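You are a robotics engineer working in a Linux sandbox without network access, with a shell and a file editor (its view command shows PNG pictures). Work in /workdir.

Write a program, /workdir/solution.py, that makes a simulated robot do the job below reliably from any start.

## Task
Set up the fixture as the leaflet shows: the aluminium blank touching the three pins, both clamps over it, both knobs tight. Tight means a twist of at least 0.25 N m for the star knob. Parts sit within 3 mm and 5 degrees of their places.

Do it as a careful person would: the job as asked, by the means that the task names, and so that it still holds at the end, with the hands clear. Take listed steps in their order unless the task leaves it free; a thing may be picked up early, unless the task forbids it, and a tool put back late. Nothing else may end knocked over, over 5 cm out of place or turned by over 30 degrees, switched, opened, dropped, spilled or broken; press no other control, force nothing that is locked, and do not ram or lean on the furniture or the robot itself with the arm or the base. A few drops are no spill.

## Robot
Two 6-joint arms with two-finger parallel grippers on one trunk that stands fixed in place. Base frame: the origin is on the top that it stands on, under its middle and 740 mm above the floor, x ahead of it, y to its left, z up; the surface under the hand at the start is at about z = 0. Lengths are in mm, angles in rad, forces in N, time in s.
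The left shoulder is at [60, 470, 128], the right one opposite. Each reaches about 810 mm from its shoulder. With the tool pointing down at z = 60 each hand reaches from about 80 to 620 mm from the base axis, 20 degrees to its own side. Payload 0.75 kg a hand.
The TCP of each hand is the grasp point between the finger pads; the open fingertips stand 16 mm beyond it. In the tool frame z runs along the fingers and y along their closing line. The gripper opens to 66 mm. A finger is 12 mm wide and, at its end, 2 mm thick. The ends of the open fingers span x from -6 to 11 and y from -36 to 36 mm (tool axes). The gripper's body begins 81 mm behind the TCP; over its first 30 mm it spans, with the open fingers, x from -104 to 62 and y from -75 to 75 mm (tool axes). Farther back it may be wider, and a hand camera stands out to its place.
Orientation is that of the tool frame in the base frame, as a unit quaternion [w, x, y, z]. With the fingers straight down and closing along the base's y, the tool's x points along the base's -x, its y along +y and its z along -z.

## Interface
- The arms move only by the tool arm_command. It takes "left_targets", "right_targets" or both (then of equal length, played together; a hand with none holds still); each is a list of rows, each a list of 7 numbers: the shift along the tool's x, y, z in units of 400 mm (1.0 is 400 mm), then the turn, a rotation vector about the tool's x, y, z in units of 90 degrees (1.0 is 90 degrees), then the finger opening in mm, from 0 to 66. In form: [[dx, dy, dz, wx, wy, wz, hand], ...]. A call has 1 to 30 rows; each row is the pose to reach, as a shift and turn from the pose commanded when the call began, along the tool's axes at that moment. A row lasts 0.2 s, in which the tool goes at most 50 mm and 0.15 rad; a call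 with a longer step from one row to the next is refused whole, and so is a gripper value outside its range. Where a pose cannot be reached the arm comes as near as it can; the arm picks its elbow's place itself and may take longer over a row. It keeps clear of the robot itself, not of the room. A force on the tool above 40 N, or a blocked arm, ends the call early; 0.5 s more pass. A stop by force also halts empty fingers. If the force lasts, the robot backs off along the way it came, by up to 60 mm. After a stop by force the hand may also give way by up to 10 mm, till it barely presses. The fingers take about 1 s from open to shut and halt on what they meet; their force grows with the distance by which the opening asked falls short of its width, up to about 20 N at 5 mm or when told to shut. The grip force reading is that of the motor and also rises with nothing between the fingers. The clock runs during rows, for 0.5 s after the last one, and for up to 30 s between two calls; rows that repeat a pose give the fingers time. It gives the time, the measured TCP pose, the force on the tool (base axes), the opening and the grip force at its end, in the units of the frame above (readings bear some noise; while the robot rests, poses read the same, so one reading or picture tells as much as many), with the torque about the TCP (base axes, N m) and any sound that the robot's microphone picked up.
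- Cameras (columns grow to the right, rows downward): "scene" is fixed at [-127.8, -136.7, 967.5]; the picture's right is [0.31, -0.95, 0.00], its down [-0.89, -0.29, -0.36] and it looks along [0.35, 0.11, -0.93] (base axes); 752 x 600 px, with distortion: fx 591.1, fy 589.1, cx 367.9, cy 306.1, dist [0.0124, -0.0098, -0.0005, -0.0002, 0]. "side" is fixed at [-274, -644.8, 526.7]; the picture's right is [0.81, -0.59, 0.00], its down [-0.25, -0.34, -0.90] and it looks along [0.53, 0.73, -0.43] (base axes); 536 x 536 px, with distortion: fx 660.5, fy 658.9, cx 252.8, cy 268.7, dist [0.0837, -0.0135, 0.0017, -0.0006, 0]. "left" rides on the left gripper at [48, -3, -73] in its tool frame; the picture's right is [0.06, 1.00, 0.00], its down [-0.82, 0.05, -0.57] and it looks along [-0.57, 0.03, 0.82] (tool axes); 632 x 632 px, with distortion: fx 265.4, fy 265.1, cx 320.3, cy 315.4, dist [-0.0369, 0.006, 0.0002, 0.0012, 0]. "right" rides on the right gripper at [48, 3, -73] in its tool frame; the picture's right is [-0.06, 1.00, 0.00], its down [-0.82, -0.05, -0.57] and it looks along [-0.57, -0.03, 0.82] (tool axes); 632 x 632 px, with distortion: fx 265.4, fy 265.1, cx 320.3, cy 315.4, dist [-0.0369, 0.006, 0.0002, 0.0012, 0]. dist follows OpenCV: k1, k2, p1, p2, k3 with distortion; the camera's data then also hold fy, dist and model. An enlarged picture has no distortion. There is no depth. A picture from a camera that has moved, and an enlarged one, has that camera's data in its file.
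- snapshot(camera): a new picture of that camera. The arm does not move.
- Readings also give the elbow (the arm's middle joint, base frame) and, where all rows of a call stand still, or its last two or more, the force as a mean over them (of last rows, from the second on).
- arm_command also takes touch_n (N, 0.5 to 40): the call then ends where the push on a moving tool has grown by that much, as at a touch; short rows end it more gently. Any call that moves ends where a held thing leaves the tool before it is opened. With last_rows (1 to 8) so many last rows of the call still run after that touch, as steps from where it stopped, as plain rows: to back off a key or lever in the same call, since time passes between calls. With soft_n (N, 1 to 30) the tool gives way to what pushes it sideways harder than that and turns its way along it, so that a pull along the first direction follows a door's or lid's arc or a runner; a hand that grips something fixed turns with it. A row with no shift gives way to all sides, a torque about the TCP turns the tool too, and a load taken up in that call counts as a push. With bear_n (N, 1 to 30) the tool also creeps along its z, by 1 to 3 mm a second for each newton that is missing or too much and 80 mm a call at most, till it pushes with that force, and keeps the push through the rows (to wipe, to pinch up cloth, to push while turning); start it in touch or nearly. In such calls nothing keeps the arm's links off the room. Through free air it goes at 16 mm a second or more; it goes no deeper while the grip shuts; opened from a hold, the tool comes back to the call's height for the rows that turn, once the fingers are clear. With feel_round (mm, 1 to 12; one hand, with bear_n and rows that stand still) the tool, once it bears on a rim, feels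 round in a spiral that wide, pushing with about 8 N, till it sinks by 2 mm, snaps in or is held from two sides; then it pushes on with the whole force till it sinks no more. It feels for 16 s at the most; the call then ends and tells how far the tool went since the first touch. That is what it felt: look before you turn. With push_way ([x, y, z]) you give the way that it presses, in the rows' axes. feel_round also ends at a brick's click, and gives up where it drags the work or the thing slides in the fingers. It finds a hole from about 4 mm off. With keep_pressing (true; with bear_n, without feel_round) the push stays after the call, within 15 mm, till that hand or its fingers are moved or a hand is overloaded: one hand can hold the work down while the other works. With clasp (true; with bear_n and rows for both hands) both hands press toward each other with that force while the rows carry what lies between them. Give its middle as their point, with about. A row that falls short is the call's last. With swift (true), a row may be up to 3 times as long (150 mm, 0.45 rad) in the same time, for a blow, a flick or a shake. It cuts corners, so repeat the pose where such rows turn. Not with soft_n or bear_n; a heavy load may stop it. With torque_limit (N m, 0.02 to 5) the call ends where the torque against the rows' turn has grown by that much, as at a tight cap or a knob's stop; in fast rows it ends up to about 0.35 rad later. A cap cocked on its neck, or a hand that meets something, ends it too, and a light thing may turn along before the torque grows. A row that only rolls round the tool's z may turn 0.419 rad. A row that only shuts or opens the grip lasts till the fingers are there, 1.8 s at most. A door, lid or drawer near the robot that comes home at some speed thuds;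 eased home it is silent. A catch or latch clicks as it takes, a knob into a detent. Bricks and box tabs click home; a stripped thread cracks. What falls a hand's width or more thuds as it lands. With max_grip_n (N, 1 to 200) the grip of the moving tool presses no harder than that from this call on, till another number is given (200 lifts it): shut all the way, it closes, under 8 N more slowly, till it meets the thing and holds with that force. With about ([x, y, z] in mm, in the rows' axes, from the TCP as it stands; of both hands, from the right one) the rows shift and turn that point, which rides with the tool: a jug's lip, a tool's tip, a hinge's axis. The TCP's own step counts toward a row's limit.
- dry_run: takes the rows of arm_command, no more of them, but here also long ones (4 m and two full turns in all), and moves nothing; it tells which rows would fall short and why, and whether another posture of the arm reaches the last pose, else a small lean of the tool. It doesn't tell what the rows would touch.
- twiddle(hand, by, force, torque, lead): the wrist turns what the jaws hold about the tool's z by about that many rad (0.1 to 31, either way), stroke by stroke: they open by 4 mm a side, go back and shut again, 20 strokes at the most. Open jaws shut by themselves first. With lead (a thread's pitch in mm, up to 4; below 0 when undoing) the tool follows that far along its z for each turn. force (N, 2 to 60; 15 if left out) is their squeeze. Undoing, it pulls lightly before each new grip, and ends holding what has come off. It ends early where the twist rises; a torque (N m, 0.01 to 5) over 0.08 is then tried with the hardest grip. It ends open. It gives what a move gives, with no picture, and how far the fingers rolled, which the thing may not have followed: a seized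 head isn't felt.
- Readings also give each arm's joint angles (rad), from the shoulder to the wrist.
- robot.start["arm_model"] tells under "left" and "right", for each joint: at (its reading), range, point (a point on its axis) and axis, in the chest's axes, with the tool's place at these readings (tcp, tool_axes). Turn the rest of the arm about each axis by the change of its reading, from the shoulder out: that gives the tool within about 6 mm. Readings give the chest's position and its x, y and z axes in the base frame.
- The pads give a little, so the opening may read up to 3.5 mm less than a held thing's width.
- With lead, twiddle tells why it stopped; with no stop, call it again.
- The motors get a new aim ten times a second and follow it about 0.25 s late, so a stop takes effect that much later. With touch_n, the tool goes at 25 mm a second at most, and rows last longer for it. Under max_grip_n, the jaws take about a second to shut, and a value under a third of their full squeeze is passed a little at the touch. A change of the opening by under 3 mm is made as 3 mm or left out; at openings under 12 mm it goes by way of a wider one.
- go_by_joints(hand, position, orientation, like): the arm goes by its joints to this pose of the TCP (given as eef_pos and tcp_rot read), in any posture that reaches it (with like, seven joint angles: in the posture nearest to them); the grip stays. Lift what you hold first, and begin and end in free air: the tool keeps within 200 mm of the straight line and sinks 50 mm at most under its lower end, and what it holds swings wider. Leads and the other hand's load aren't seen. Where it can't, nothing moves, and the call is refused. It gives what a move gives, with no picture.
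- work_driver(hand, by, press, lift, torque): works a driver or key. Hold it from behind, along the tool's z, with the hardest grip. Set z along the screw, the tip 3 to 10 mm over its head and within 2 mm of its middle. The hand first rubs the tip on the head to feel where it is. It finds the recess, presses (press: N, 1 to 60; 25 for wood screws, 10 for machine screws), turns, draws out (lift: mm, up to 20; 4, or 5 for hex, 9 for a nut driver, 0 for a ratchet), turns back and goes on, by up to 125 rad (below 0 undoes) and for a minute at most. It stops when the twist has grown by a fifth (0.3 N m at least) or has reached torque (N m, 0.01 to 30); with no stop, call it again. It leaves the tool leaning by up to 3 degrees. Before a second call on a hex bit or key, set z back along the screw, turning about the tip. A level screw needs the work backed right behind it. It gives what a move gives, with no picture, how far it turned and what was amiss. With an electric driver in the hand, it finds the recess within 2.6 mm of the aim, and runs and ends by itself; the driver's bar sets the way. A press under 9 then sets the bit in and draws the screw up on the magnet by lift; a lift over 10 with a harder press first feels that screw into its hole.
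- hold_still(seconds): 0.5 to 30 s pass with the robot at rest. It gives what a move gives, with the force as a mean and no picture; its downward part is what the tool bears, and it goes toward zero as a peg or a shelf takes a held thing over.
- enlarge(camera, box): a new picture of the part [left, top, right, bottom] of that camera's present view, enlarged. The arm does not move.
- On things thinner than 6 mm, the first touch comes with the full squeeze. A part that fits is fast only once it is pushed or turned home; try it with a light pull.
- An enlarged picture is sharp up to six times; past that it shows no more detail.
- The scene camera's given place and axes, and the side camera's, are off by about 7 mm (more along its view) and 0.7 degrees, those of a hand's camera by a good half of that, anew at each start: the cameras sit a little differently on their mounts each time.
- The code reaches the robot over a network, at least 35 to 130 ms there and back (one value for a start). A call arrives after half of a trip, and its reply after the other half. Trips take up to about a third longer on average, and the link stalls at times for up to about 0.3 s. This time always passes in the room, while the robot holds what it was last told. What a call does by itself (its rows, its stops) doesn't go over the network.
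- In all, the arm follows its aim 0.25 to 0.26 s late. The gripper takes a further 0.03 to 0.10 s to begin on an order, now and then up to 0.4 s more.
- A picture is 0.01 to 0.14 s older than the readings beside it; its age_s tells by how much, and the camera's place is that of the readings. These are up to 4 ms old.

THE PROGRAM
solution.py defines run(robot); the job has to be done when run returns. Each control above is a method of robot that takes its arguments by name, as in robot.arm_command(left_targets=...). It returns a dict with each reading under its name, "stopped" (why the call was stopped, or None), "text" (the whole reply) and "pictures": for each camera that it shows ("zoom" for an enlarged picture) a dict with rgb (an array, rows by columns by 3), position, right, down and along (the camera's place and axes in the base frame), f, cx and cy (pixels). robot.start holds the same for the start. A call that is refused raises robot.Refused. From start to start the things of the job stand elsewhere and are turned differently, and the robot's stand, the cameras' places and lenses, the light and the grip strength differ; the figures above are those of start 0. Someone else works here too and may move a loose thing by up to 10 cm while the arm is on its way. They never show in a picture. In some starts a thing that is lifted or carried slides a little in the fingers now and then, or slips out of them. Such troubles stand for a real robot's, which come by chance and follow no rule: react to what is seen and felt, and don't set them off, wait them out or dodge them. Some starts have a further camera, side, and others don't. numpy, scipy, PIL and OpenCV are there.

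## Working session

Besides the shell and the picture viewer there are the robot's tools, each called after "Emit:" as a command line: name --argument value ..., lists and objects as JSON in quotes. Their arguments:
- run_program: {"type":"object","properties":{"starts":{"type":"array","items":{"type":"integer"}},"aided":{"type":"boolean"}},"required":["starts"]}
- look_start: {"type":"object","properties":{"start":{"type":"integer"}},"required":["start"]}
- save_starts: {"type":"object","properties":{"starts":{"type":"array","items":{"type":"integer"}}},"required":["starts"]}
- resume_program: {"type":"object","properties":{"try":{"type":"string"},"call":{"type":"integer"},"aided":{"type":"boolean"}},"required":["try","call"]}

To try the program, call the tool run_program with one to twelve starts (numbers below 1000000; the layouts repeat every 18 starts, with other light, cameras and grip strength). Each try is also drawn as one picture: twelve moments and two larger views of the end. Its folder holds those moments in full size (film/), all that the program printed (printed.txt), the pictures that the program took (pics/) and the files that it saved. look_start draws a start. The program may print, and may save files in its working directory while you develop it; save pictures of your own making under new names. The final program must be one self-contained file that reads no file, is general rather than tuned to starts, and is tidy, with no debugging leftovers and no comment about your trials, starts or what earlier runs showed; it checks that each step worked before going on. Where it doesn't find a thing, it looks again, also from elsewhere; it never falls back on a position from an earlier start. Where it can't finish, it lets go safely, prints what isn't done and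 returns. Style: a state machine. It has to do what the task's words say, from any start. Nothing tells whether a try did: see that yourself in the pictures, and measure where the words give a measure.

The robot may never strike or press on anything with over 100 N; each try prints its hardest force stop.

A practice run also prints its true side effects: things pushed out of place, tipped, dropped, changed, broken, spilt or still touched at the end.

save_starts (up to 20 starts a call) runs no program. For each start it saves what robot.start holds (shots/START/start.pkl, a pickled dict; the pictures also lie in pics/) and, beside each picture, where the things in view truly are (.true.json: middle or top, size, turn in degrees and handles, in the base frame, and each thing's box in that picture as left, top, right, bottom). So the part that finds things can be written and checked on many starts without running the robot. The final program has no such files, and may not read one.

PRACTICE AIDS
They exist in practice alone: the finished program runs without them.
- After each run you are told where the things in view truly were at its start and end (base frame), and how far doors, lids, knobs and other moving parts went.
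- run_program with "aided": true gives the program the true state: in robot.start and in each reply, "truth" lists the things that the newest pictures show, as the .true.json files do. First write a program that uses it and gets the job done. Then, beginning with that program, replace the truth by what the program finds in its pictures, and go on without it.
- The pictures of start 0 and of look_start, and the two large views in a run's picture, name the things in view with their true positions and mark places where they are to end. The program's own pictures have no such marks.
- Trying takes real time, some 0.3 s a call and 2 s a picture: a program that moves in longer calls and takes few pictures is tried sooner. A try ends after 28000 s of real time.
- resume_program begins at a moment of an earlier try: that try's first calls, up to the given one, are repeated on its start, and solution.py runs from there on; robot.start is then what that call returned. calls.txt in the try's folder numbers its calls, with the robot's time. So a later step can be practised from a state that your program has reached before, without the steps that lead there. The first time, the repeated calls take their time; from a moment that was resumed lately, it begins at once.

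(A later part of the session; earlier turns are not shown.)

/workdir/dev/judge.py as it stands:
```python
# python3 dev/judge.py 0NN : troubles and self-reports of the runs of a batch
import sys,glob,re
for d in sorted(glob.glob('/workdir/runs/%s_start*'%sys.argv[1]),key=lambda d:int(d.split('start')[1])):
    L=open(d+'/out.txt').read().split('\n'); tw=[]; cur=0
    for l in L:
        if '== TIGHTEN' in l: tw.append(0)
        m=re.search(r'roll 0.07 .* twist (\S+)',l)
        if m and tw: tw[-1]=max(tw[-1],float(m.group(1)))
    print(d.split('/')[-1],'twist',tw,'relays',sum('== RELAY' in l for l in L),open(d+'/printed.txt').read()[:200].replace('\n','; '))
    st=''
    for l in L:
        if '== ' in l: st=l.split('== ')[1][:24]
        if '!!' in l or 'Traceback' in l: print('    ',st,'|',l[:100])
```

Emit:
run_program --starts '[345,350,351,352,353,354,355,356,357,358]'

```text
start 345: the program ran to its end; ended at 1135 s after 713 calls; force stops 0; side effects: none; picture: runs/035_start345/film.png
truly, at the start (base frame, mm): fixture plate middle [243.0, -62.0, 32.0], turned -174.0 degrees; locating pin middle [297.0, 112.0, 19.0], turned -20.0 degrees; locating pin middle [192.0, 145.0, 19.0], turned -39.0 degrees; locating pin middle [309.0, 54.0, 19.0], turned -157.0 degrees; aluminium blank middle [397.0, 159.0, 10.0], turned 77.0 degrees; strap clamp middle [361.0, -275.0, 7.0], turned 68.0 degrees; strap clamp middle [154.0, -223.0, 12.0], turned 77.0 degrees; star knob middle [432.0, -95.0, 11.0], turned 104.0 degrees; star knob middle [441.0, -211.0, 11.0], turned -84.0 degrees; pin rack middle [248.0, 160.0, 9.0], turned -90.0 degrees; clamp rest middle [201.0, -233.0, 14.0], turned -116.0 degrees; fixture leaflet middle [591.0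, -137.0, 133.0], turned -86.0 degrees; brass thumb nut middle [328.0, 380.0, 8.0], turned -90.0 degrees; flanged bush middle [248.0, 380.0, 11.0], turned -90.0 degrees; brass thumb nut middle [338.0, 445.0, 8.0], turned -90.0 degrees; steel roller middle [268.0, 461.0, 20.0], turned -90.0 degrees
truly, at the end (base frame, mm): fixture plate middle [243.0, -62.0, 32.0], turned -174.0 degrees; locating pin middle [233.0, -109.0, 22.0], turned 85.0 degrees; locating pin middle [319.0, -69.0, 22.0], turned -118.0 degrees; locating pin middle [292.0, -103.0, 22.0], turned 62.0 degrees; aluminium blank middle [257.0, -72.0, 26.0], turned -174.0 degrees; strap clamp middle [254.0, -26.0, 32.0], turned -174.0 degrees; strap clamp middle [181.0, -83.0, 32.0], turned -84.0 degrees; star knob middle [253.0, -16.0, 59.0], turned -57.0 degrees; star knob middle [170.0, -85.0, 59.0], turned -61.0 degrees; steel roller middle [268.0, 461.0, 20.0], turned -90.0 degrees; steel roller middle [268.0, 497.0, 20.0], turned -90.0 degrees; steel roller middle [228.0, 461.0, 20.0], turned -90.0 degrees; steel roller middle [228.0, 497.0, 20.0], turned -90.0 degrees; steel roller middle [268.0, 533.0, 20.0], turned -90.0 degrees; steel roller middle [228.0, 533.0, 20.0], turned -90.0 degrees; steel roller middle [268.0, 569.0, 20.0], turned -90.0 degrees

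start 350: the program ran to its end; ended at 1221 s after 778 calls; force stops 0; side effects: none; picture: runs/035_start350/film.png
truly, at the start (base frame, mm): fixture plate middle [270.0, -11.0, 32.0], turned 175.0 degrees; locating pin middle [206.0, 341.0, 19.0], turned 174.0 degrees; locating pin middle [151.0, 254.0, 19.0], turned -67.0 degrees; locating pin middle [471.0, -29.0, 19.0], turned -86.0 degrees; aluminium blank middle [348.0, 218.0, 10.0], turned -55.0 degrees; strap clamp middle [513.0, -264.0, 7.0], turned -54.0 degrees; strap clamp middle [399.0, -211.0, 7.0], turned -21.0 degrees; star knob middle [343.0, -374.0, 11.0], turned 0.0 degrees; star knob middle [125.0, -139.0, 11.0], turned 93.0 degrees; clamp rest middle [275.0, -195.0, 14.0], turned -90.0 degrees; pin rack middle [248.0, 210.0, 9.0], turned -90.0 degrees; fixture leaflet middle [600.0, 89.0, 133.0], turned -88.0 degrees; brass thumb nut middle [328.0, 430.0, 8.0], turned -90.0 degrees; flanged bush middle [248.0, 430.0, 11.0], turned -90.0 degrees; brass thumb nut middle [338.0, 495.0, 8.0], turned -90.0 degrees; steel roller middle [268.0, 511.0, 20.0], turned -90.0 degrees
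truly, at the end (base frame, mm): fixture plate middle [270.0, -11.0, 32.0], turned 175.0 degrees; locating pin middle [311.0, -60.0, 22.0], turned -83.0 degrees; locating pin middle [251.0, -55.0, 22.0], turned -151.0 degrees; locating pin middle [344.0, -32.0, 22.0], turned -118.0 degrees; aluminium blank middle [282.0, -24.0, 26.0], turned -5.0 degrees; strap clamp middle [205.0, -21.0, 32.0], turned -94.0 degrees; strap clamp middle [289.0, 21.0, 32.0], turned 177.0 degrees; star knob middle [289.0, 33.0, 59.0], turned -17.0 degrees; star knob middle [194.0, -20.0, 59.0], turned 159.0 degrees; steel roller middle [268.0, 511.0, 20.0], turned -90.0 degrees; steel roller middle [228.0, 511.0, 20.0], turned -90.0 degrees; steel roller middle [268.0, 547.0, 20.0], turned -90.0 degrees; flanged bush middle [248.0, 430.0, 11.0], turned -90.0 degrees; steel roller middle [228.0, 547.0, 20.0], turned -90.0 degrees; brass thumb nut middle [338.0, 495.0, 8.0], turned -90.0 degrees; brass thumb nut middle [328.0, 430.0, 8.0], turned -90.0 degrees

start 351: the program ran to its end; ended at 912 s after 569 calls; force stops 0; side effects: none; picture: runs/035_start351/film.png
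truly, at the start (base frame, mm): fixture plate middle [193.0, 29.0, 32.0], turned 12.0 degrees; locating pin middle [146.0, 157.0, 19.0], turned -146.0 degrees; locating pin middle [202.0, 347.0, 19.0], turned 149.0 degrees; locating pin middle [344.0, -89.0, 19.0], turned 160.0 degrees; aluminium blank middle [355.0, 206.0, 10.0], turned 93.0 degrees; strap clamp middle [391.0, -289.0, 7.0], turned 4.0 degrees; strap clamp middle [268.0, -315.0, 7.0], turned -130.0 degrees; star knob middle [139.0, -224.0, 11.0], turned 111.0 degrees; star knob middle [307.0, -213.0, 11.0], turned -174.0 degrees; pin rack middle [198.0, 210.0, 9.0], turned -90.0 degrees; fixture leaflet middle [561.0, 90.0, 133.0], turned -94.0 degrees; brass thumb nut middle [278.0, 430.0, 8.0], turned -90.0 degrees; clamp rest middle [225.0, -195.0, 14.0], turned -90.0 degrees; flanged bush middle [198.0, 430.0, 11.0], turned -90.0 degrees; brass thumb nut middle [288.0, 495.0, 8.0], turned -90.0 degrees; steel roller middle [218.0, 511.0, 20.0], turned -90.0 degrees
truly, at the end (base frame, mm): fixture plate middle [193.0, 29.0, 32.0], turned 12.0 degrees; locating pin middle [116.0, 28.0, 22.0], turned -179.0 degrees; locating pin middle [198.0, 76.0, 22.0], turned -135.0 degrees; locating pin middle [140.0, 64.0, 22.0], turned -89.0 degrees; aluminium blank middle [178.0, 37.0, 26.0], turned -168.0 degrees; strap clamp middle [252.0, 56.0, 32.0], turned 102.0 degrees; strap clamp middle [185.0, -7.0, 32.0], turned 12.0 degrees; star knob middle [263.0, 59.0, 59.0], turned 92.0 degrees; star knob middle [188.0, -18.0, 59.0], turned 122.0 degrees; steel roller middle [218.0, 511.0, 20.0], turned -90.0 degrees; brass thumb nut middle [288.0, 495.0, 8.0], turned -90.0 degrees; brass thumb nut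 middle [278.0, 430.0, 8.0], turned -90.0 degrees; steel roller middle [218.0, 547.0, 20.0], turned -90.0 degrees; steel roller middle [178.0, 511.0, 20.0], turned -90.0 degrees; flanged bush middle [198.0, 430.0, 11.0], turned -90.0 degrees; brass thumb nut middle [288.0, 560.0, 8.0], turned -90.0 degrees

start 352: the program ran to its end; ended at 1013 s after 637 calls; force stops 0; side effects: none; picture: runs/035_start352/film.png
truly, at the start (base frame, mm): fixture plate middle [351.0, -47.0, 32.0], turned 109.0 degrees; locating pin middle [213.0, -75.0, 19.0], turned 23.0 degrees; locating pin middle [183.0, 20.0, 19.0], turned 68.0 degrees; locating pin middle [329.0, 205.0, 19.0], turned 4.0 degrees; aluminium blank middle [404.0, 213.0, 10.0], turned 101.0 degrees; strap clamp middle [148.0, -237.0, 7.0], turned 117.0 degrees; strap clamp middle [427.0, -238.0, 7.0], turned 177.0 degrees; star knob middle [181.0, -327.0, 11.0], turned 52.0 degrees; star knob middle [147.0, -114.0, 11.0], turned -84.0 degrees; pin rack middle [248.0, 160.0, 9.0], turned -90.0 degrees; clamp rest middle [275.0, -245.0, 14.0], turned -90.0 degrees; fixture leaflet middle [583.0, -147.0, 133.0], turned -90.0 degrees; brass thumb nut middle [328.0, 380.0, 8.0], turned -90.0 degrees; flanged bush middle [248.0, 380.0, 11.0], turned -90.0 degrees; brass thumb nut middle [338.0, 445.0, 8.0], turned -90.0 degrees
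truly, at the end (base frame, mm): fixture plate middle [351.0, -47.0, 32.0], turned 109.0 degrees; locating pin middle [323.0, -104.0, 22.0], turned -87.0 degrees; locating pin middle [361.0, -123.0, 22.0], turned -105.0 degrees; locating pin middle [303.0, -47.0, 22.0], turned -141.0 degrees; aluminium blank middle [345.0, -63.0, 26.0], turned 109.0 degrees; strap clamp middle [316.0, 8.0, 32.0], turned -161.0 degrees; strap clamp middle [388.0, -51.0, 32.0], turned 109.0 degrees; star knob middle [398.0, -47.0, 59.0], turned -80.0 degrees; star knob middle [313.0, 19.0, 59.0], turned -113.0 degrees; brass thumb nut middle [338.0, 445.0, 8.0], turned -90.0 degrees; roller board middle [248.0, 515.0, 8.0], turned -90.0 degrees; flanged bush middle [248.0, 380.0, 11.0], turned -90.0 degrees; brass thumb nut middle [328.0, 380.0, 8.0], turned -90.0 degrees; clamp rest middle [275.0, -245.0, 14.0], turned -90.0 degrees; pin rack middle [248.0, 160.0, 9.0], turned -90.0 degrees

start 353: the program ran to its end; ended at 906 s after 574 calls; force stops 0; side effects: none; picture: runs/035_start353/film.png
truly, at the start (base frame, mm): fixture plate middle [288.0, 50.0, 32.0], turned -90.0 degrees; locating pin middle [378.0, 221.0, 19.0], turned 102.0 degrees; locating pin middle [320.0, 190.0, 19.0], turned -100.0 degrees; locating pin middle [161.0, 93.0, 19.0], turned -1.0 degrees; aluminium blank middle [416.0, 343.0, 10.0], turned -131.0 degrees; strap clamp middle [445.0, 66.0, 7.0], turned -178.0 degrees; strap clamp middle [297.0, -346.0, 7.0], turned -146.0 degrees; star knob middle [382.0, -188.0, 11.0], turned -15.0 degrees; star knob middle [449.0, -12.0, 11.0], turned -42.0 degrees; clamp rest middle [275.0, -145.0, 14.0], turned -90.0 degrees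; pin rack middle [248.0, 260.0, 9.0], turned -90.0 degrees; fixture leaflet middle [628.0, 25.0, 133.0], turned -90.0 degrees; flanged bush middle [248.0, 480.0, 11.0], turned -90.0 degrees; brass thumb nut middle [328.0, 480.0, 8.0], turned -90.0 degrees
truly, at the end (base frame, mm): fixture plate middle [288.0, 50.0, 32.0], turned -90.0 degrees; locating pin middle [333.0, 95.0, 22.0], turned -156.0 degrees; locating pin middle [333.0, 35.0, 22.0], turned -49.0 degrees; locating pin middle [303.0, 125.0, 22.0], turned 61.0 degrees; aluminium blank middle [299.0, 63.0, 26.0], turned -90.0 degrees; strap clamp middle [255.0, 64.0, 32.0], turned -90.0 degrees; strap clamp middle [304.0, -13.0, 32.0], turned 0.0 degrees; star knob middle [303.0, -25.0, 59.0], turned -138.0 degrees; star knob middle [243.0, 65.0, 59.0], turned -72.0 degrees; flanged bush middle [248.0, 480.0, 11.0], turned -90.0 degrees; steel roller middle [268.0, 561.0, 20.0], turned -90.0 degrees; brass thumb nut middle [328.0, 480.0, 8.0], turned -90.0 degrees; steel roller middle [228.0, 561.0, 20.0], turned -90.0 degrees; brass thumb nut middle [338.0, 545.0, 8.0], turned -90.0 degrees; steel roller middle [268.0, 597.0, 20.0], turned -90.0 degrees; steel roller middle [228.0, 597.0, 20.0], turned -90.0 degrees

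start 354: the program ran to its end; ended at 931 s after 584 calls; force stops 0; side effects: none; picture: runs/035_start354/film.png
truly, at the start (base frame, mm): fixture plate middle [269.0, -33.0, 32.0], turned 89.0 degrees; locating pin middle [123.0, -120.0, 19.0], turned 107.0 degrees; locating pin middle [428.0, 154.0, 19.0], turned -131.0 degrees; locating pin middle [435.0, -185.0, 19.0], turned -8.0 degrees; aluminium blank middle [351.0, 246.0, 10.0], turned -103.0 degrees; strap clamp middle [249.0, -365.0, 7.0], turned -64.0 degrees; strap clamp middle [389.0, -363.0, 7.0], turned -169.0 degrees; star knob middle [177.0, -251.0, 11.0], turned -176.0 degrees; star knob middle [406.0, -98.0, 11.0], turned 122.0 degrees; clamp rest middle [275.0, -245.0, 14.0], turned -90.0 degrees; pin rack middle [248.0, 160.0, 9.0], turned -90.0 degrees; fixture leaflet middle [600.0, -80.0, 133.0], turned -94.0 degrees; brass thumb nut middle [328.0, 380.0, 8.0], turned -90.0 degrees; flanged bush middle [248.0, 380.0, 11.0], turned -90.0 degrees; brass thumb nut middle [338.0, 445.0, 8.0], turned -90.0 degrees; steel roller middle [268.0, 461.0, 20.0], turned -90.0 degrees
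truly, at the end (base frame, mm): fixture plate middle [269.0, -33.0, 32.0], turned 89.0 degrees; locating pin middle [253.0, -108.0, 22.0], turned -34.0 degrees; locating pin middle [224.0, -17.0, 22.0], turned 71.0 degrees; locating pin middle [223.0, -77.0, 22.0], turned 79.0 degrees; aluminium blank middle [257.0, -46.0, 26.0], turned -91.0 degrees; strap clamp middle [255.0, 32.0, 32.0], turned 179.0 degrees; strap clamp middle [303.0, -49.0, 32.0], turned 89.0 degrees; star knob middle [255.0, 42.0, 59.0], turned -107.0 degrees; star knob middle [314.0, -49.0, 59.0], turned -12.0 degrees; steel roller middle [268.0, 461.0, 20.0], turned -90.0 degrees; steel roller middle [268.0, 497.0, 20.0], turned -90.0 degrees; steel roller middle [268.0, 533.0, 20.0], turned -90.0 degrees; brass thumb nut middle [338.0, 445.0, 8.0], turned -90.0 degrees; roller board middle [248.0, 515.0, 8.0], turned -90.0 degrees; flanged bush middle [248.0, 380.0, 11.0], turned -90.0 degrees; brass thumb nut middle [328.0, 380.0, 8.0], turned -90.0 degrees

start 355: the program ran to its end; ended at 1225 s after 823 calls; force stops 0; side effects: none; picture: runs/035_start355/film.png
truly, at the start (base frame, mm): fixture plate middle [288.0, -50.0, 32.0], turned -90.0 degrees; locating pin middle [164.0, 212.0, 19.0], turned 82.0 degrees; locating pin middle [422.0, 203.0, 19.0], turned -138.0 degrees; locating pin middle [403.0, 137.0, 19.0], turned 79.0 degrees; aluminium blank middle [318.0, 149.0, 10.0], turned -93.0 degrees; strap clamp middle [141.0, -80.0, 7.0], turned -161.0 degrees; strap clamp middle [450.0, -60.0, 7.0], turned -167.0 degrees; star knob middle [420.0, -367.0, 11.0], turned -49.0 degrees; star knob middle [372.0, -284.0, 11.0], turned -113.0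 degrees; pin rack middle [248.0, 160.0, 9.0], turned -90.0 degrees; clamp rest middle [275.0, -245.0, 14.0], turned -90.0 degrees; fixture leaflet middle [605.0, -60.0, 133.0], turned -97.0 degrees; brass thumb nut middle [328.0, 380.0, 8.0], turned -90.0 degrees; flanged bush middle [248.0, 380.0, 11.0], turned -90.0 degrees; brass thumb nut middle [338.0, 445.0, 8.0], turned -90.0 degrees; steel roller middle [268.0, 497.0, 20.0], turned -90.0 degrees
truly, at the end (base frame, mm): fixture plate middle [288.0, -50.0, 32.0], turned -90.0 degrees; locating pin middle [303.0, 25.0, 22.0], turned 169.0 degrees; locating pin middle [333.0, -65.0, 22.0], turned -123.0 degrees; locating pin middle [333.0, -5.0, 22.0], turned -149.0 degrees; aluminium blank middle [299.0, -37.0, 26.0], turned -90.0 degrees; strap clamp middle [303.0, -113.0, 32.0], turned 0.0 degrees; strap clamp middle [254.0, -34.0, 32.0], turned -90.0 degrees; star knob middle [303.0, -125.0, 59.0], turned -162.0 degrees; star knob middle [243.0, -35.0, 59.0], turned -38.0 degrees; steel roller middle [268.0, 461.0, 20.0], turned -90.0 degrees; steel roller middle [268.0, 497.0, 20.0], turned -90.0 degrees; steel roller middle [228.0, 461.0, 20.0], turned -90.0 degrees; steel roller middle [228.0, 497.0, 20.0], turned -90.0 degrees; steel roller middle [268.0, 533.0, 20.0], turned -90.0 degrees; steel roller middle [228.0, 533.0, 20.0], turned -90.0 degrees; steel roller middle [268.0, 569.0, 20.0], turned -90.0 degrees

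start 356: the program ran to its end; ended at 1025 s after 622 calls; force stops 0; side effects: none; picture: runs/035_start356/film.png
truly, at the start (base frame, mm): fixture plate middle [207.0, -54.0, 32.0], turned 79.0 degrees; locating pin middle [185.0, 179.0, 19.0], turned -155.0 degrees; locating pin middle [76.0, -49.0, 19.0], turned -167.0 degrees; locating pin middle [466.0, 49.0, 19.0], turned -106.0 degrees; aluminium blank middle [104.0, 235.0, 10.0], turned 92.0 degrees; strap clamp middle [330.0, -350.0, 7.0], turned 170.0 degrees; strap clamp middle [416.0, -437.0, 7.0], turned -171.0 degrees; star knob middle [394.0, 16.0, 11.0], turned -18.0 degrees; star knob middle [466.0, -281.0, 11.0], turned 93.0 degrees; pin rack middle [248.0, 160.0, 9.0], turned -90.0 degrees; clamp rest middle [363.0, -263.0, 14.0], turned -99.0 degrees; fixture leaflet middle [590.0, -4.0, 133.0], turned -91.0 degrees; flanged bush middle [248.0, 380.0, 11.0], turned -90.0 degrees; brass thumb nut middle [328.0, 380.0, 8.0], turned -90.0 degrees
truly, at the end (base frame, mm): fixture plate middle [207.0, -54.0, 32.0], turned 79.0 degrees; locating pin middle [178.0, -125.0, 22.0], turned -71.0 degrees; locating pin middle [165.0, -31.0, 22.0], turned -34.0 degrees; locating pin middle [154.0, -90.0, 22.0], turned -82.0 degrees; aluminium blank middle [193.0, -65.0, 26.0], turned 79.0 degrees; strap clamp middle [204.0, 11.0, 32.0], turned 169.0 degrees; strap clamp middle [237.0, -75.0, 32.0], turned 79.0 degrees; star knob middle [248.0, -77.0, 59.0], turned -137.0 degrees; star knob middle [206.0, 22.0, 59.0], turned 135.0 degrees; steel roller middle [268.0, 461.0, 20.0], turned -90.0 degrees; steel roller middle [268.0, 497.0, 20.0], turned -90.0 degrees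; steel roller middle [228.0, 461.0, 20.0], turned -90.0 degrees; steel roller middle [228.0, 497.0, 20.0], turned -90.0 degrees; steel roller middle [268.0, 533.0, 20.0], turned -90.0 degrees; steel roller middle [228.0, 533.0, 20.0], turned -90.0 degrees; steel roller middle [268.0, 569.0, 20.0], turned -90.0 degrees

start 357: the program ran to its end; ended at 881 s after 566 calls; force stops 0; side effects: none; picture: runs/035_start357/film.png
truly, at the start (base frame, mm): fixture plate middle [288.0, 50.0, 32.0], turned -90.0 degrees; locating pin middle [433.0, 195.0, 19.0], turned -91.0 degrees; locating pin middle [144.0, 231.0, 19.0], turned -130.0 degrees; locating pin middle [206.0, 378.0, 19.0], turned 34.0 degrees; aluminium blank middle [348.0, 296.0, 10.0], turned 107.0 degrees; strap clamp middle [432.0, 68.0, 7.0], turned 141.0 degrees; strap clamp middle [315.0, -246.0, 7.0], turned -34.0 degrees; star knob middle [443.0, -31.0, 11.0], turned -58.0 degrees; star knob middle [167.0, -149.0, 11.0], turned -165.0 degrees; clamp rest middle [275.0, -145.0, 14.0], turned -90.0 degrees; pin rack middle [248.0, 260.0, 9.0], turned -90.0 degrees; fixture leaflet middle [609.0, 10.0, 133.0], turned -92.0 degrees; brass thumb nut middle [328.0, 480.0, 8.0], turned -90.0 degrees; flanged bush middle [248.0, 480.0, 11.0], turned -90.0 degrees; brass thumb nut middle [338.0, 545.0, 8.0], turned -90.0 degrees; steel roller middle [268.0, 561.0, 20.0], turned -90.0 degrees
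truly, at the end (base frame, mm): fixture plate middle [288.0, 50.0, 32.0], turned -90.0 degrees; locating pin middle [333.0, 95.0, 22.0], turned 11.0 degrees; locating pin middle [333.0, 35.0, 22.0], turned -47.0 degrees; locating pin middle [303.0, 125.0, 22.0], turned -39.0 degrees; aluminium blank middle [299.0, 63.0, 26.0], turned -90.0 degrees; strap clamp middle [254.0, 65.0, 32.0], turned -90.0 degrees; strap clamp middle [303.0, -13.0, 32.0], turned -1.0 degrees; star knob middle [243.0, 65.0, 59.0], turned -44.0 degrees; star knob middle [303.0, -25.0, 59.0], turned 131.0 degrees; flanged bush middle [248.0, 480.0, 11.0], turned -90.0 degrees; brass thumb nut middle [328.0, 480.0, 8.0], turned -90.0 degrees; steel roller middle [268.0, 561.0, 20.0], turned -90.0 degrees; steel roller middle [228.0, 561.0, 20.0], turned -90.0 degrees; brass thumb nut middle [338.0, 545.0, 8.0], turned -90.0 degrees; steel roller middle [268.0, 597.0, 20.0], turned -90.0 degrees; steel roller middle [228.0, 597.0, 20.0], turned -90.0 degrees

start 358: the program ran to its end; ended at 978 s after 628 calls; force stops 0; side effects: none; picture: runs/035_start358/film.png
truly, at the start (base frame, mm): fixture plate middle [288.0, 100.0, 32.0], turned -90.0 degrees; locating pin middle [494.0, 396.0, 19.0], turned -98.0 degrees; locating pin middle [217.0, 426.0, 19.0], turned 108.0 degrees; locating pin middle [120.0, 137.0, 19.0], turned 12.0 degrees; aluminium blank middle [380.0, 337.0, 10.0], turned -177.0 degrees; strap clamp middle [426.0, 157.0, 7.0], turned -166.0 degrees; strap clamp middle [322.0, -100.0, 15.0], turned -48.0 degrees; star knob middle [402.0, 5.0, 11.0], turned -174.0 degrees; star knob middle [130.0, -7.0, 11.0], turned -159.0 degrees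; brass thumb nut middle [328.0, 530.0, 8.0], turned -90.0 degrees; flanged bush middle [248.0, 530.0, 11.0], turned -90.0 degrees; brass thumb nut middle [338.0, 595.0, 8.0], turned -90.0 degrees; steel roller middle [268.0, 611.0, 20.0], turned -90.0 degrees; steel roller middle [228.0, 611.0, 20.0], turned -90.0 degrees; steel roller middle [268.0, 647.0, 20.0], turned -90.0 degrees; steel roller middle [228.0, 647.0, 20.0], turned -90.0 degrees
truly, at the end (base frame, mm): fixture plate middle [288.0, 100.0, 32.0], turned -90.0 degrees; locating pin middle [333.0, 145.0, 22.0], turned -67.0 degrees; locating pin middle [333.0, 85.0, 22.0], turned -65.0 degrees; locating pin middle [303.0, 175.0, 22.0], turned 147.0 degrees; aluminium blank middle [299.0, 113.0, 26.0], turned -90.0 degrees; strap clamp middle [255.0, 115.0, 32.0], turned -90.0 degrees; strap clamp middle [302.0, 36.0, 32.0], turned 0.0 degrees; star knob middle [303.0, 25.0, 59.0], turned -136.0 degrees; star knob middle [243.0, 115.0, 59.0], turned 8.0 degrees; flanged bush middle [248.0, 530.0, 11.0], turned -90.0 degrees; brass thumb nut middle [328.0, 530.0, 8.0], turned -90.0 degrees; steel roller middle [268.0, 611.0, 20.0], turned -90.0 degrees; steel roller middle [228.0, 611.0, 20.0], turned -90.0 degrees; brass thumb nut middle [338.0, 595.0, 8.0], turned -90.0 degrees; steel roller middle [268.0, 647.0, 20.0], turned -90.0 degrees; steel roller middle [228.0, 647.0, 20.0], turned -90.0 degrees
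```

```bash
cd /workdir && python3 dev/judge.py 035; for d in runs/035_*; do echo $d; cat $d/printed.txt | tail -n 8; done
```

```text
035_start345 twist [0.72, 0.64] relays 1 
     SEAT pin in B1 left t=27 | [167] !! Stopped stopped in row 7 (left hand): the held thing left the tool; the commanded pose is n
035_start350 twist [0.78, 0.81] relays 4 
     SEAT pin in A4 left t=18 | [111] !! Stopped stopped in row 8 (left hand): the held thing left the tool; the commanded pose is n
035_start351 twist [0.68, 0.62] relays 0 
035_start352 twist [0.77, 0.57] relays 0 
035_start353 twist [0.73, 0.65] relays 0 
035_start354 twist [0.84, 0.69] relays 0 
035_start355 twist [0.8, 0.79] relays 0 
     GRASP knob tight on D3 r | [580] !! Trouble the part is not where it was
035_start356 twist [0.73, 0.68] relays 0 
     SEAT clamp on D3 right t | [286] !! Stopped stopped in row 7 (right hand): the held thing left the tool; the commanded pose is 
035_start357 twist [0.58, 0.67] relays 0 
035_start358 twist [0.78, 0.91] relays 1 
runs/035_start345
runs/035_start350
runs/035_start351
runs/035_start352
runs/035_start353
runs/035_start354
runs/035_start355
runs/035_start356
runs/035_start357
runs/035_start358
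```

```bash
cd /workdir && cat src/00_head.py src/10_geometry.py src/20_things.py src/30_view.py
```

```text
"""Sets up the fixture: pins in A2, A4 and B1, the blank against them, a clamp and a knob on each stud.

Everything is found with the hand cameras, by fitting models of the things to their edges. The plate
also serves to calibrate the arms. `Job`, at the end of the file, is the state machine.
"""
import enum
import functools
import itertools
import math

import cv2
import numpy as np
from scipy.spatial.transform import Rotation
# ---------------------------------------------------------------- geometry
# Poses are 4 x 4 matrices; lengths are in mm, angles in rad.

X, Y, Z = np.eye(3)
DEG = math.pi / 180


def turn(vector):
    """The rotation matrix of a rotation vector."""
    return cv2.Rodrigues(np.asarray(vector, float))[0]


def turn_vector(matrix):
    return Rotation.from_matrix(matrix).as_rotvec()


def pose(place=(0, 0, 0), rotation=np.eye(3)):
    result = np.eye(4)
    result[:3, :3], result[:3, 3] = rotation, place
    return result


def level(x, y, z, yaw):
    return pose((x, y, z), turn(Z * yaw))


def inverse(T):
    return pose(-T[:3, :3].T @ T[:3, 3], T[:3, :3].T)


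def carry(T, points):
    return np.asarray(points, float) @ T[:3, :3].T + T[:3, 3]


def moved(T, step):
    """T shifted by step[:3] and turned about its own origin by step[3:], both in the outer axes."""
    return pose(T[:3, 3] + step[:3], turn(step[3:]) @ T[:3, :3])


def shifted(T, shift):
    return pose(T[:3, 3] + shift, T[:3, :3])


def up(T, height):
    return shifted(T, Z * height)


def down(yaw):
    """The rotation of a tool that points straight down. At yaw 0 its camera is on the robot's side."""
    return turn(Z * yaw) @ np.diag([-1.0, 1, -1])


def spins(count):
    return [level(0, 0, 0, k * 2 * math.pi / count) for k in range(count)]


def step_between(A, B):
    """The step with moved(A, step) == B."""
    return np.r_[B[:3, 3] - A[:3, 3], turn_vector(B[:3, :3] @ A[:3, :3].T)]


def yaw_of(T):
    return math.atan2(T[1, 0] - T[0, 1], T[0, 0] + T[1, 1])


def wrap(angle, period=2 * math.pi):
    return (angle + period / 2) % period - period / 2


def length(vector):
    return np.linalg.norm(vector, axis=-1)


def unit(vector):
    return vector / (length(vector)[..., None] + 1e-12)


def angle_between(a, b):
    return math.acos(np.clip(unit(a) @ unit(b), -1, 1))


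def angle_about(axis, a, b):
    """The turn about the axis that takes direction a towards direction b."""
    return math.atan2(axis @ np.cross(a, b), a @ b - (a @ axis) * (b @ axis))


def swing(a, b):
    """The least rotation that takes direction a to direction b."""
    return turn(unit(np.cross(a, b)) * angle_between(a, b))


def spread(xy, z, tilt, yaw):
    """Standard deviations of a pose, from mm and degrees."""
    return np.array([xy, xy, z, tilt * DEG, tilt * DEG, yaw * DEG])


def ring(radius, z, count=24):
    angles = np.arange(count) * 2 * math.pi / count
    return np.c_[radius * np.cos(angles), radius * np.sin(angles), np.full(count, float(z))]


def oblong(x0, x1, y0, y1, z):
    return np.array([[x0, y0, z], [x1, y0, z], [x1, y1, z], [x0, y1, z]], float)


def box(x0, x1, y0, y1, z0, z1):
    return [oblong(x0, x1, y0, y1, z) for z in (z0, z1)]


def rod(*steps):
    return [ring(radius, z) for radius, z in steps]


class Solid:
    """A body made of stacks of counter-clockwise outlines, each stack from the bottom up."""

    def __init__(self, *stacks):
        corners, self.faces, self.pieces = [], [], [np.concatenate(stack) for stack in stacks]
        for stack in stacks:
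            count = len(stack[0])
            ids = len(corners) + np.arange(len(stack) * count).reshape(-1, count)
            corners += list(np.concatenate(stack))
            self.faces += [ids[0, ::-1], ids[-1]]
            self.faces += [np.array([low[k - 1], low[k], high[k], high[k - 1]])
                           for low, high in zip(ids, ids[1:]) for k in range(count)]
        self.corners = np.array(corners)
        polygons = [self.corners[face] for face in self.faces]
        self.middles = np.array([p.mean(0) for p in polygons])
        self.normals = unit(np.array([np.cross(p, np.roll(p, -1, 0)).sum(0) for p in polygons]))
        owner = {(a, b): k for k, face in enumerate(self.faces) for a, b in zip(face, np.roll(face, -1))}
        self.edges = np.array([(a, b, k, owner[b, a]) for (a, b), k in owner.items()])

    def frame(self, spacing):
        """Points along all the edges, one for each cube of that size."""
        points = along_edges(*self.corners[self.edges[:, :2].T], spacing / 2)[0]
        return points[np.unique(np.round(points / spacing), axis=0, return_index=True)[1]]

    def facing(self, eye):
        return ((eye - self.middles) * self.normals).sum(1) > 0

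    def contour(self, eye, spacing):
        """Points on the edges between faces seen and unseen from the eye, and their tangents."""
        seen = self.facing(eye)
        edges = self.edges[seen[self.edges[:, 2]] & ~seen[self.edges[:, 3]]]
        return along_edges(self.corners[edges[:, 0]], self.corners[edges[:, 1]], spacing)

    def paint(self, mask, pixels, eye, which=True):
        """Fills the silhouette of the body, or of some of its faces, into the mask, given its corners' pixels."""
        fixed = np.round(np.clip(pixels, -1e4, 1e4) * 16).astype(np.int32)
        for k in np.nonzero(self.facing(eye) & which)[0]:
            cv2.fillPoly(mask, [fixed[self.faces[k]]], 1, shift=4)
        return mask


def along_edges(starts, ends, spacing):
    counts = np.maximum(1, np.round(length(ends - starts) / spacing)).astype(int)
    which = np.repeat(np.arange(len(counts)), counts)
    share = (np.arange(counts.sum()) - (np.cumsum(counts) - counts)[which] + 0.5) / counts[which]
    run = (ends - starts)[which]
    return starts[which] + share[:, None] * run, unit(run)


def along_loop(loop, spacing):
    return along_edges(loop, np.roll(loop, -1, 0), spacing)
# ---------------------------------------------------------------- the things of the job
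# The plate's frame lies in the middle of its top face: x runs from column 1 to 6, y from row D to A.

PLATE_HALF = np.array([102.0, 73.0])
PLATE_HEIGHT = 16.0
PITCH = 30.0                                        # of its holes
STUD_HEIGHT = 48.0
SHANK = 13.0
BLANK_HALF = np.array([54.0, 26.0, 10.0])
CLAMP_HEIGHT = 32.0
KNOB_HEIGHT = 22.0
THREAD_START = 39.0                                 # a knob slides down its stud to this height
THREAD_LEAD = 1.25
OPEN, EMPTY = 66.0, 5.0                             # fingers that shut to less hold nothing
PINCH = np.array([4.0, 0, 10])                      # the point of the tool that is laid on a part

LIGHT = np.array([0.33, 0.34, 0.33])                # weights of red, green and blue
DARK = np.array([0.0, -0.3, -0.7])
DARK_ON_RED = np.array([-0.5, -0.2, -0.3])
GOLD = np.array([0.6, 0.4, -1])
WARM = np.array([1.0, 0, -1])
GREEN = np.array([-1.0, 2, -1])


def hole(name):
    return PITCH * np.array([int(name[1]) - 3.5, 1.5 - "ABCD".index(name[0]), 0])


PIN_HOLES = ("A2", "A4", "B1")
STUDS = {"D3": 90 * DEG, "B6": 180 * DEG}           # with the way that the clamp's nose points
HOLES = np.array([hole(row + column) for row in "ABCD" for column in "123456" if row + column not in STUDS])
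LABELS = np.array([hole("A" + column) + 19.5 * Y for column in "123456"]
                  + [hole(row + "1") - 18 * X for row in "ABCD"])
BLANK_SEAT = pose((hole("B1")[0] + 8 + BLANK_HALF[0], hole("A2")[1] - 8 - BLANK_HALF[1], BLANK_HALF[2]))


class Grip:
    """A way to hold a part. `held` is the part's pose in the tool frame; `cost` marks a makeshift."""

    def __init__(self, held, width, seats, cost):
        self.held, self.width, self.seats, self.cost = held, width, seats, cost
        self.opening, self.release = min(OPEN, width + 22), width + 9

    def fits(self, width):
        """Whether fingers that read this width can be holding the part so."""
        return self.width - 4.5 < width < self.width + 3.5


def grips(point, across, width, seating=-1, cost=0, pinch=PINCH, step=15):
    """The grips across one direction of a part, all round it. Those within `seating` degrees can seat it."""
    result = []
    for y, lean in itertools.product((across, -across), np.arange(-180, 180, step)):
        z = turn(across * lean * DEG) @ (Y if across[2] else -Z)
        rotation = np.array([np.cross(y, z), y, z]).T
        result.append(Grip(inverse(pose(point - rotation @ pinch, rotation)), width, abs(lean) <= seating, cost))
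    return result


class Kind:
    """A kind of thing.

    shown: the piece that stands out in a picture; shade: tells its pixels from their tones;
    colour: the weights that make its edge; rims: loops on it, with the weights that drop towards their middle;
    symmetry: how many turns about z leave it the same; rests: for each way in which it can lie,
    what is up then, and how often it has to be turned over from there; wobble: the degrees that it may turn
    in the fingers, about the tool's axes.
    """

    def __init__(self, stacks, shown, colour, shade=None, rims=(), symmetry=1, rests=(), holds=(),
                 wobble=(1.5, 3, 1.5)):
        self.body, self.shown, self.colour, self.shade = Solid(*stacks), Solid(*shown), np.array(colour), shade
        self.rims, self.spins, self.grips = [(loop[::-1], drop) for loop, drop in rims], spins(symmetry), holds
        self.middle, self.wobble = (self.shown.corners.min(0) + self.shown.corners.max(0)) / 2, np.array(wobble) * DEG
        self.radius = length(self.body.corners - self.middle).max()
        self.rests, self.turnovers = {}, {}
        for rest, (top, self.turnovers[rest]) in dict(rests).items():
            rotation = swing(np.array(top, float), Z) if top[2] > -1 else turn(Y * math.pi)
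            lowest = (self.body.corners @ rotation[2]).min()
            self.rests[rest] = pose([*-(rotation @ self.middle)[:2], -lowest], rotation)


def star(inset, z):
    angles = np.arange(48) * math.pi / 24
    radii = 16.6 + 2.4 * np.cos(6 * angles) - inset
    return np.c_[radii * np.cos(angles), radii * np.sin(angles), np.full(48, float(z))]


def strap(inset, z):
    side = np.array([[-24 + inset, 12 - inset], [32, 12 - inset], [46 - inset, 7 - 0.7 * inset]])
    return np.c_[np.r_[side * [1, -1], side[::-1]], np.full(6, float(z))]


def slab(z):
    corners = [[1, 1], [-1, 1], [-1, -1], [1, -1]] * (PLATE_HALF - 6)
    arcs = ring(6, z, 12)
    return np.concatenate([arcs[np.arange(3 * k, 3 * k + 4) % 12] + [*c, 0] for k, c in enumerate(corners)])


def is_gold(light, warm, green):
    return (warm > 0.3) & (green > 0.28 * warm + 0.03 - 0.5 * np.clip(light - 0.3, 0, 0.2))


def is_silver(light, warm, green):
    return (light > -0.15) & (warm > 0.13) & (warm < 0.5) & (abs(green) < 0.15)


def is_red(light, warm, green):
    return (green < -0.35) & (warm > 0.45)


def is_grey(light, warm, green):
    return (light < 0.45) & (warm > 0.16) & (warm < 0.5) & (abs(green) < 0.17)


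def is_table(light, warm, green):
    return (warm < 0.14) & (abs(green) < 0.14) & (1.5 * warm - light < 0.8)


PIN_HEAD = rod((8, SHANK), (8, 35.5), (6.5, 37))
PIN = Kind([rod((4, 0), (5, 1), (5, SHANK)), PIN_HEAD], [PIN_HEAD], GOLD, is_gold,
           rims=[(PIN_HEAD[1], -GOLD)], symmetry=24, rests={"upright": (Z, 0), "side": (X, 1)},
           wobble=(0.25, 0.5, 0.25),
           holds=grips(27 * Z, Y, 16, seating=15) + grips(18 * Z, Y, 16, cost=2) + grips(33 * Z, Y, 16, cost=2)
           + grips(6 * Z, Y, 10, cost=4) + grips(18.5 * Z, Z, 37, cost=4))

BLANK = Kind([box(-54, 54, -26, 26, -10, 10)], [box(-54, 54, -26, 26, 9.7, 9.8)], (1, 0, 0), is_silver, symmetry=2,
             rests={"upright": (Z, 0)},
             holds=grips(5 * Z, Y, 52, seating=15) + [
                 grip for x in (-25, 25) for grip in grips(np.array([x, 0, 3]), Y, 52, cost=4)])

CLAMP_PARTS = [box(-24, -14, -12, 12, 0, 20),
               [strap(0.6, 20), strap(0, 20.6), strap(0, 31.4), strap(0.6, CLAMP_HEIGHT)]]
CLAMP = Kind(CLAMP_PARTS, CLAMP_PARTS, (1, -0.6, -0.4), is_red,
             rests={"upright": ((-20, 0, 59.4), 0), "level": (Z, 0.3), "heel": (X, 1),
                    "left": (Y, 2), "right": (-Y, 2), "back": (-Z, 2)},
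             holds=grips(np.array([8, 0, 28]), Y, 24, seating=15) + grips(np.array([14, 0, 26]), Z, 12)
             + [grip for x in (-17, 26) for grip in grips(np.array([x, 0, 26]), Y, 24, cost=4)]
             + grips(np.array([-19, 0, 16]), Z, 32, cost=4))

KNOB_STAR = [star(1, 10), star(0, 11), star(0, 21), star(1, KNOB_HEIGHT)]
KNOB = Kind([rod((10, 0), (10, 10)), KNOB_STAR], [KNOB_STAR], DARK, is_grey,
            rims=[(ring(4.5, 21), LIGHT), (ring(4.5, 1)[::-1], LIGHT)], symmetry=6, wobble=(1.5, 3, 8),
            rests={"upright": (Z, 0), "side": (Y, 1), "back": (-Z, 2),
                   "on one lobe": ((5, 0, 6), 1), "on two lobes": ((0, 5, 6), 1)},
            holds=grips(17 * Z, Y, 33, seating=0, cost=4, pinch=10 * Z) + grips(16 * Z, X, 38, seating=15, step=7.5))
SCREWING = next(grip for grip in KNOB.grips if grip.seats)

PLATE_SLAB = [slab(-PLATE_HEIGHT), slab(-0.8), slab(0) * [*(1 - 0.8 / PLATE_HALF), 1]]
PLATE = Kind([PLATE_SLAB], [PLATE_SLAB], DARK, rims=[(ring(5.2, -0.6, 16) + place, LIGHT) for place in HOLES])
STUD_RODS = Solid(*[[loop + hole(name) for loop in rod((4, 0), (4, STUD_HEIGHT))] for name in STUDS])


class Step:
    """A step of the leaflet. The seats are the part's poses on the plate that do equally well.

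    The part's tip meets its mate `entry` mm over the seat. It sits well if it is down and none of its
    probes lies more than `slack` mm aside, beyond the play that it has towards its `stops`.
    """

    def __init__(self, name, kind, seat, variants, entry, tip, probes, slack, stops=(0, 0)):
        self.name, self.kind, self.entry, self.slack = name, kind, entry, slack
        self.seats = [seat @ spin for spin in spins(variants)]
        self.tip, self.probes, self.stops = np.array(tip, float), np.array(probes, float), np.array(stops)

    def sits_well(self, seat, T, leeway=0.0):
        misses = carry(T, self.probes) - carry(seat, self.probes)
        aside = misses[:, :2] - self.stops * np.clip(misses[:, :2] * self.stops, 0, 2)
        return length(aside).max() < self.slack + leeway and -8 < misses[:, 2].mean() < 4 + leeway


STEPS = (
    [Step("pin in " + name, PIN, pose(hole(name) - SHANK * Z), 18, SHANK, (0, 0, 0), [25 * Z], 2.2)
     for name in PIN_HOLES]
    + [Step("blank against the pins", BLANK, BLANK_SEAT, 2, 24, (0, 0, -10), BLANK.shown.corners, 0.2, (-1, 1))]
    + [Step("clamp on " + name, CLAMP, level(*hole(name), yaw), 1, STUD_HEIGHT - 20, 20 * Z,
            [(-24, 0, CLAMP_HEIGHT), (46, 0, CLAMP_HEIGHT)], 2.5)
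       for name, yaw in STUDS.items()]
    + [Step("knob tight on " + name, KNOB, pose(hole(name) + THREAD_START * Z), 12, STUD_HEIGHT - THREAD_START,
            (0, 0, 0), [16 * Z], 2.5) for name in STUDS])

# A finger from its root to its tip, in the tool frame: z, least and most x, and how far its inner
# and its outer face stand out from the opening.
FINGER = np.array([[-70, -20, 20, 8.0, 26.0], [-52, -25, 26, 7.0, 25.5], [-45, -26, 29.5, 6.4, 25.5],
                   [-36, -21, 27, 5.5, 24.5], [-29, -18.2, 18.2, 4.8, 21.9], [16, -0.4, 9.4, -0.1, 1.3]])
# The rail, the camera, the bracket opposite to it, and the wrist.
GRIPPER = Solid(box(-40, 40, -75, 75, -111, -81), box(36, 62, -16, 16, -90, -62),
                box(-104, -35, -30, 30, -150, -81), box(-40, 40, -40, 40, -240, -111))


def fingers(opening):
    half = opening / 2
    return Solid([oblong(x0, x1, half + inner, half + outer, z) for z, x0, x1, inner, outer in FINGER],
                 [oblong(x0, x1, -half - outer, -half - inner, z) for z, x0, x1, inner, outer in FINGER])
# ---------------------------------------------------------------- pictures

class View:
    """A picture and its camera. `hidden` marks the pixels that known things cover."""

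    def __init__(self, picture, camera=None):
        self.picture, self.rgb = picture, np.asarray(picture["rgb"], np.float32)
        self.focal = np.array([picture["f"], picture.get("fy", picture["f"])])
        self.centre = np.array([picture["cx"], picture["cy"]])
        self.dist = np.array(picture.get("dist", np.zeros(5)), float)
        self.matrix = np.array([[self.focal[0], 0, self.centre[0]], [0, self.focal[1], self.centre[1]], [0, 0, 1]])
        self.camera = stated_camera(picture) if camera is None else camera
        self.hidden = np.zeros(self.rgb.shape[:2], np.uint8)

    def project(self, points):
        local = carry(inverse(self.camera), points)
        x, y = np.moveaxis(local[..., :2] / np.maximum(local[..., 2:], 1), -1, 0)
        k1, k2, p1, p2, k3 = self.dist
        r = np.minimum(x * x + y * y, 3.0)
        gain = 1 + r * (k1 + r * (k2 + r * k3))
        bent = [x * gain + 2 * p1 * x * y + p2 * (r + 2 * x * x), y * gain + p1 * (r + 2 * y * y) + 2 * p2 * x * y]
        return np.stack(bent, -1) * self.focal + self.centre

    def ground(self, pixel, z):
        """Where the pixel's ray comes down to height z; far off if it never does."""
        flat = cv2.undistortPoints(np.array([[pixel]], float), self.matrix, self.dist).ravel()
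        ray = self.camera[:3, :3] @ [*flat, 1]
        return self.camera[:3, 3] + ray * (self.camera[2, 3] - z) / max(-ray[2], 0.01)

    def eye(self, T):
        """The camera's place in the frame T."""
        return carry(inverse(T), self.camera[:3, 3])

    def scale(self, point):
        """Pixels to the mm at that point."""
        return self.focal[0] / max(carry(inverse(self.camera), point)[2], 20)

    def silhouette(self, solid, T):
        return solid.paint(np.zeros_like(self.hidden), self.project(carry(T, solid.corners)), self.eye(T))

    def hide(self, solid, T, margin=0.8):
        size = 2 * math.ceil(margin * self.scale(T[:3, 3])) + 1
        self.hidden |= cv2.dilate(self.silhouette(solid, T), np.ones((size, size), np.uint8))

    def tones(self):
        """How much lighter, warmer and greener than the blue table each pixel is, as logarithms."""
        shades = np.log(cv2.GaussianBlur(self.rgb, (0, 0), 0.6) + 6) @ np.float32([LIGHT, WARM, GREEN]).T
        sample = shades[::4, ::4].reshape(-1, 3)
        sample = sample[sample[:, 0] > min(math.log(60), np.percentile(sample[:, 0], 70))]
        table = np.median(sample[sample[:, 1] <= np.percentile(sample[:, 1], 20)], 0)
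        for _ in range(3):
            misses = np.abs((sample - table) / (0.5, 0.1, 0.08)).max(1)
            table = np.median(sample[misses <= max(1, misses.min())], 0)
        return np.moveaxis(shades - table, -1, 0)

    def colours(self, pixels):
        """The colours at an array of pixels of shape (rows, columns, 2); NaN where nothing is seen."""
        pixels = np.clip(pixels, -1e4, 1e4).astype(np.float32)
        rgb = cv2.remap(self.rgb, pixels, None, cv2.INTER_LINEAR, borderMode=cv2.BORDER_REPLICATE)
        rgb[cv2.remap(self.hidden, pixels, None, cv2.INTER_NEAREST, borderValue=1) > 0] = np.nan
        return rgb

    def chart(self, centre, half, z):
        """The picture as seen from straight above on the plane at height z, a pixel to the mm."""
        x, y = np.meshgrid(centre[0] + np.arange(-half, half + 1.0), centre[1] + np.arange(-half, half + 1.0))
        return self.colours(self.project(np.stack([x, y, np.full_like(x, z)], -1)))


def stated_camera(picture):
    axes = np.array([picture["right"], picture["down"], picture["along"]]).T
    return pose(picture["position"], Rotation.from_matrix(axes).as_matrix())


class Sighting:
    """Where a thing was seen, the share of its edges that showed there, and the pose's weight matrix."""

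    def __init__(self, T, score, weight, count):
        self.pose, self.score, self.weight, self.count = T, score, weight, count

    def matched(self):
        return self.score * self.count


def outline(view, kind, T, colour=None):
    """The part's edges that the view should show: points, tangents and colour weights."""
    eye, spacing = view.eye(T), max(1.0, 3 / view.scale(T[:3, 3]))
    points, tangents = kind.shown.contour(eye, spacing)
    pixels, normals = edge_pixels(view, T, points, tangents)
    beyond = (pixels + 2.5 * normals).astype(np.float32)[None]
    outer = cv2.remap(view.silhouette(kind.shown, T), beyond, None, cv2.INTER_NEAREST)[0] == 0
    pieces = [(points[outer], tangents[outer], kind.colour if colour is None else colour)]
    pieces += [(*along_loop(loop, spacing), drop) for loop, drop in kind.rims
               if unit(eye - loop.mean(0)) @ unit(np.cross(loop[1] - loop[0], loop[0] - loop[-1])) > 0.5]
    return joined(pieces)


def joined(pieces):
    return [np.concatenate(column) for column in zip(*[(p, t, np.tile(c, (len(p), 1))) for p, t, c in pieces])]


def edge_pixels(view, T, points, tangents):
    """The pixels of edge points, and the edges' outward normals in the picture."""
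    pixels = view.project(carry(T, points))
    along = unit(view.project(carry(T, points + 0.05 * tangents)) - pixels)
    return pixels, along[:, ::-1] * [-1, 1]


def seek_edges(view, pixels, normals, colours, reach):
    """How far along its normal each edge lies from where it was expected, and how strong it is."""
    step = max(0.5, reach / 8)
    count = math.ceil(reach / step) + 1
    offsets = np.arange(-count - 2, count + 3) * step
    lines = pixels[:, None] + normals[:, None] * offsets[:, None]
    aside = normals[:, None, ::-1] * [-1, 1]
    profile = sum((view.colours(lines + k * aside) * colours[:, None]).sum(-1) for k in (-1, 0, 1)) / 3
    seen = np.isfinite(profile[:, count:count + 5]).all(1)
    drop = np.nan_to_num(profile[:, :-4] + profile[:, 1:-3] - profile[:, 3:-1] - profile[:, 4:]) / 2
    offsets = offsets[2:-2]
    inner = drop[:, 1:-1]
    peaks = inner * (inner >= drop[:, :-2]) * (inner >= drop[:, 2:])
    best = np.argmax(peaks * np.exp(-0.7 * (offsets[1:-1] / reach) ** 2), 1)
    rows = np.arange(len(best))
    before, peak, after = drop[rows, best], drop[rows, best + 1], drop[rows, best + 2]
    shift = 0.5 * (before - after) / np.minimum(before - 2 * peak + after, -1e-6)
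    return offsets[best + 1] + step * np.clip(shift, -1, 1), peaks[rows, best] * seen, seen


def fit(view, kind, start, sigma, reaches=(3, 1.5, 0.8, 0.5), pivot=(0, 0, 0), edges=outline):
    """Moves the thing's model onto its edges. Its pose about the pivot is expected within sigma of start."""
    T, score, stiffness, count, pivot = start, 0.0, np.zeros((6, 6)), 0, pose(pivot)
    pull = np.diag(1 / np.asarray(sigma) ** 2)
    for reach in reaches:
        points, tangents, colours = edges(view, kind, T)
        if len(points) < 12:
            return Sighting(T, 0.0, stiffness, 0)
        scale = view.scale(T[:3, 3])
        reach = max(1.5, reach * scale)
        pixels, normals = edge_pixels(view, T, points, tangents)
        offsets, strengths, seen = seek_edges(view, pixels, normals, colours, reach)
        count = int(seen.sum())
        if count < 12:
            return Sighting(T, 0.0, stiffness, count)
        places = carry(T, points)
        slope = np.stack([((view.project(places + 0.01 * axis) - pixels) * normals).sum(1) / 0.01
                          for axis in (X, Y, Z)], 1)
        jacobian = np.c_[slope, np.cross(places - (T @ pivot)[:3, 3], slope)]
        trust = np.clip((strengths - 2.5) / 8, 0, 1) / (0.6 + 0.2 * scale) ** 2
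        home, step = step_between(T @ pivot, start @ pivot), np.zeros(6)
        for width in (1.0, 0.7, 0.5, 0.35, 0.3):
            misses = offsets - jacobian @ step
            weights = trust / (1 + (misses / (width * reach)) ** 2) ** 2
            stiffness = jacobian.T @ (jacobian * weights[:, None])
            step = np.linalg.solve(stiffness + pull, jacobian.T @ (weights * offsets) + pull @ home)
        T = moved(T @ pivot, step) @ inverse(pivot)
        near = np.abs(offsets - jacobian @ step) < max(0.8, 0.4 * scale)
        score = float((near & (strengths > 4)).sum() / count)
    return Sighting(T, score, stiffness, count)
```

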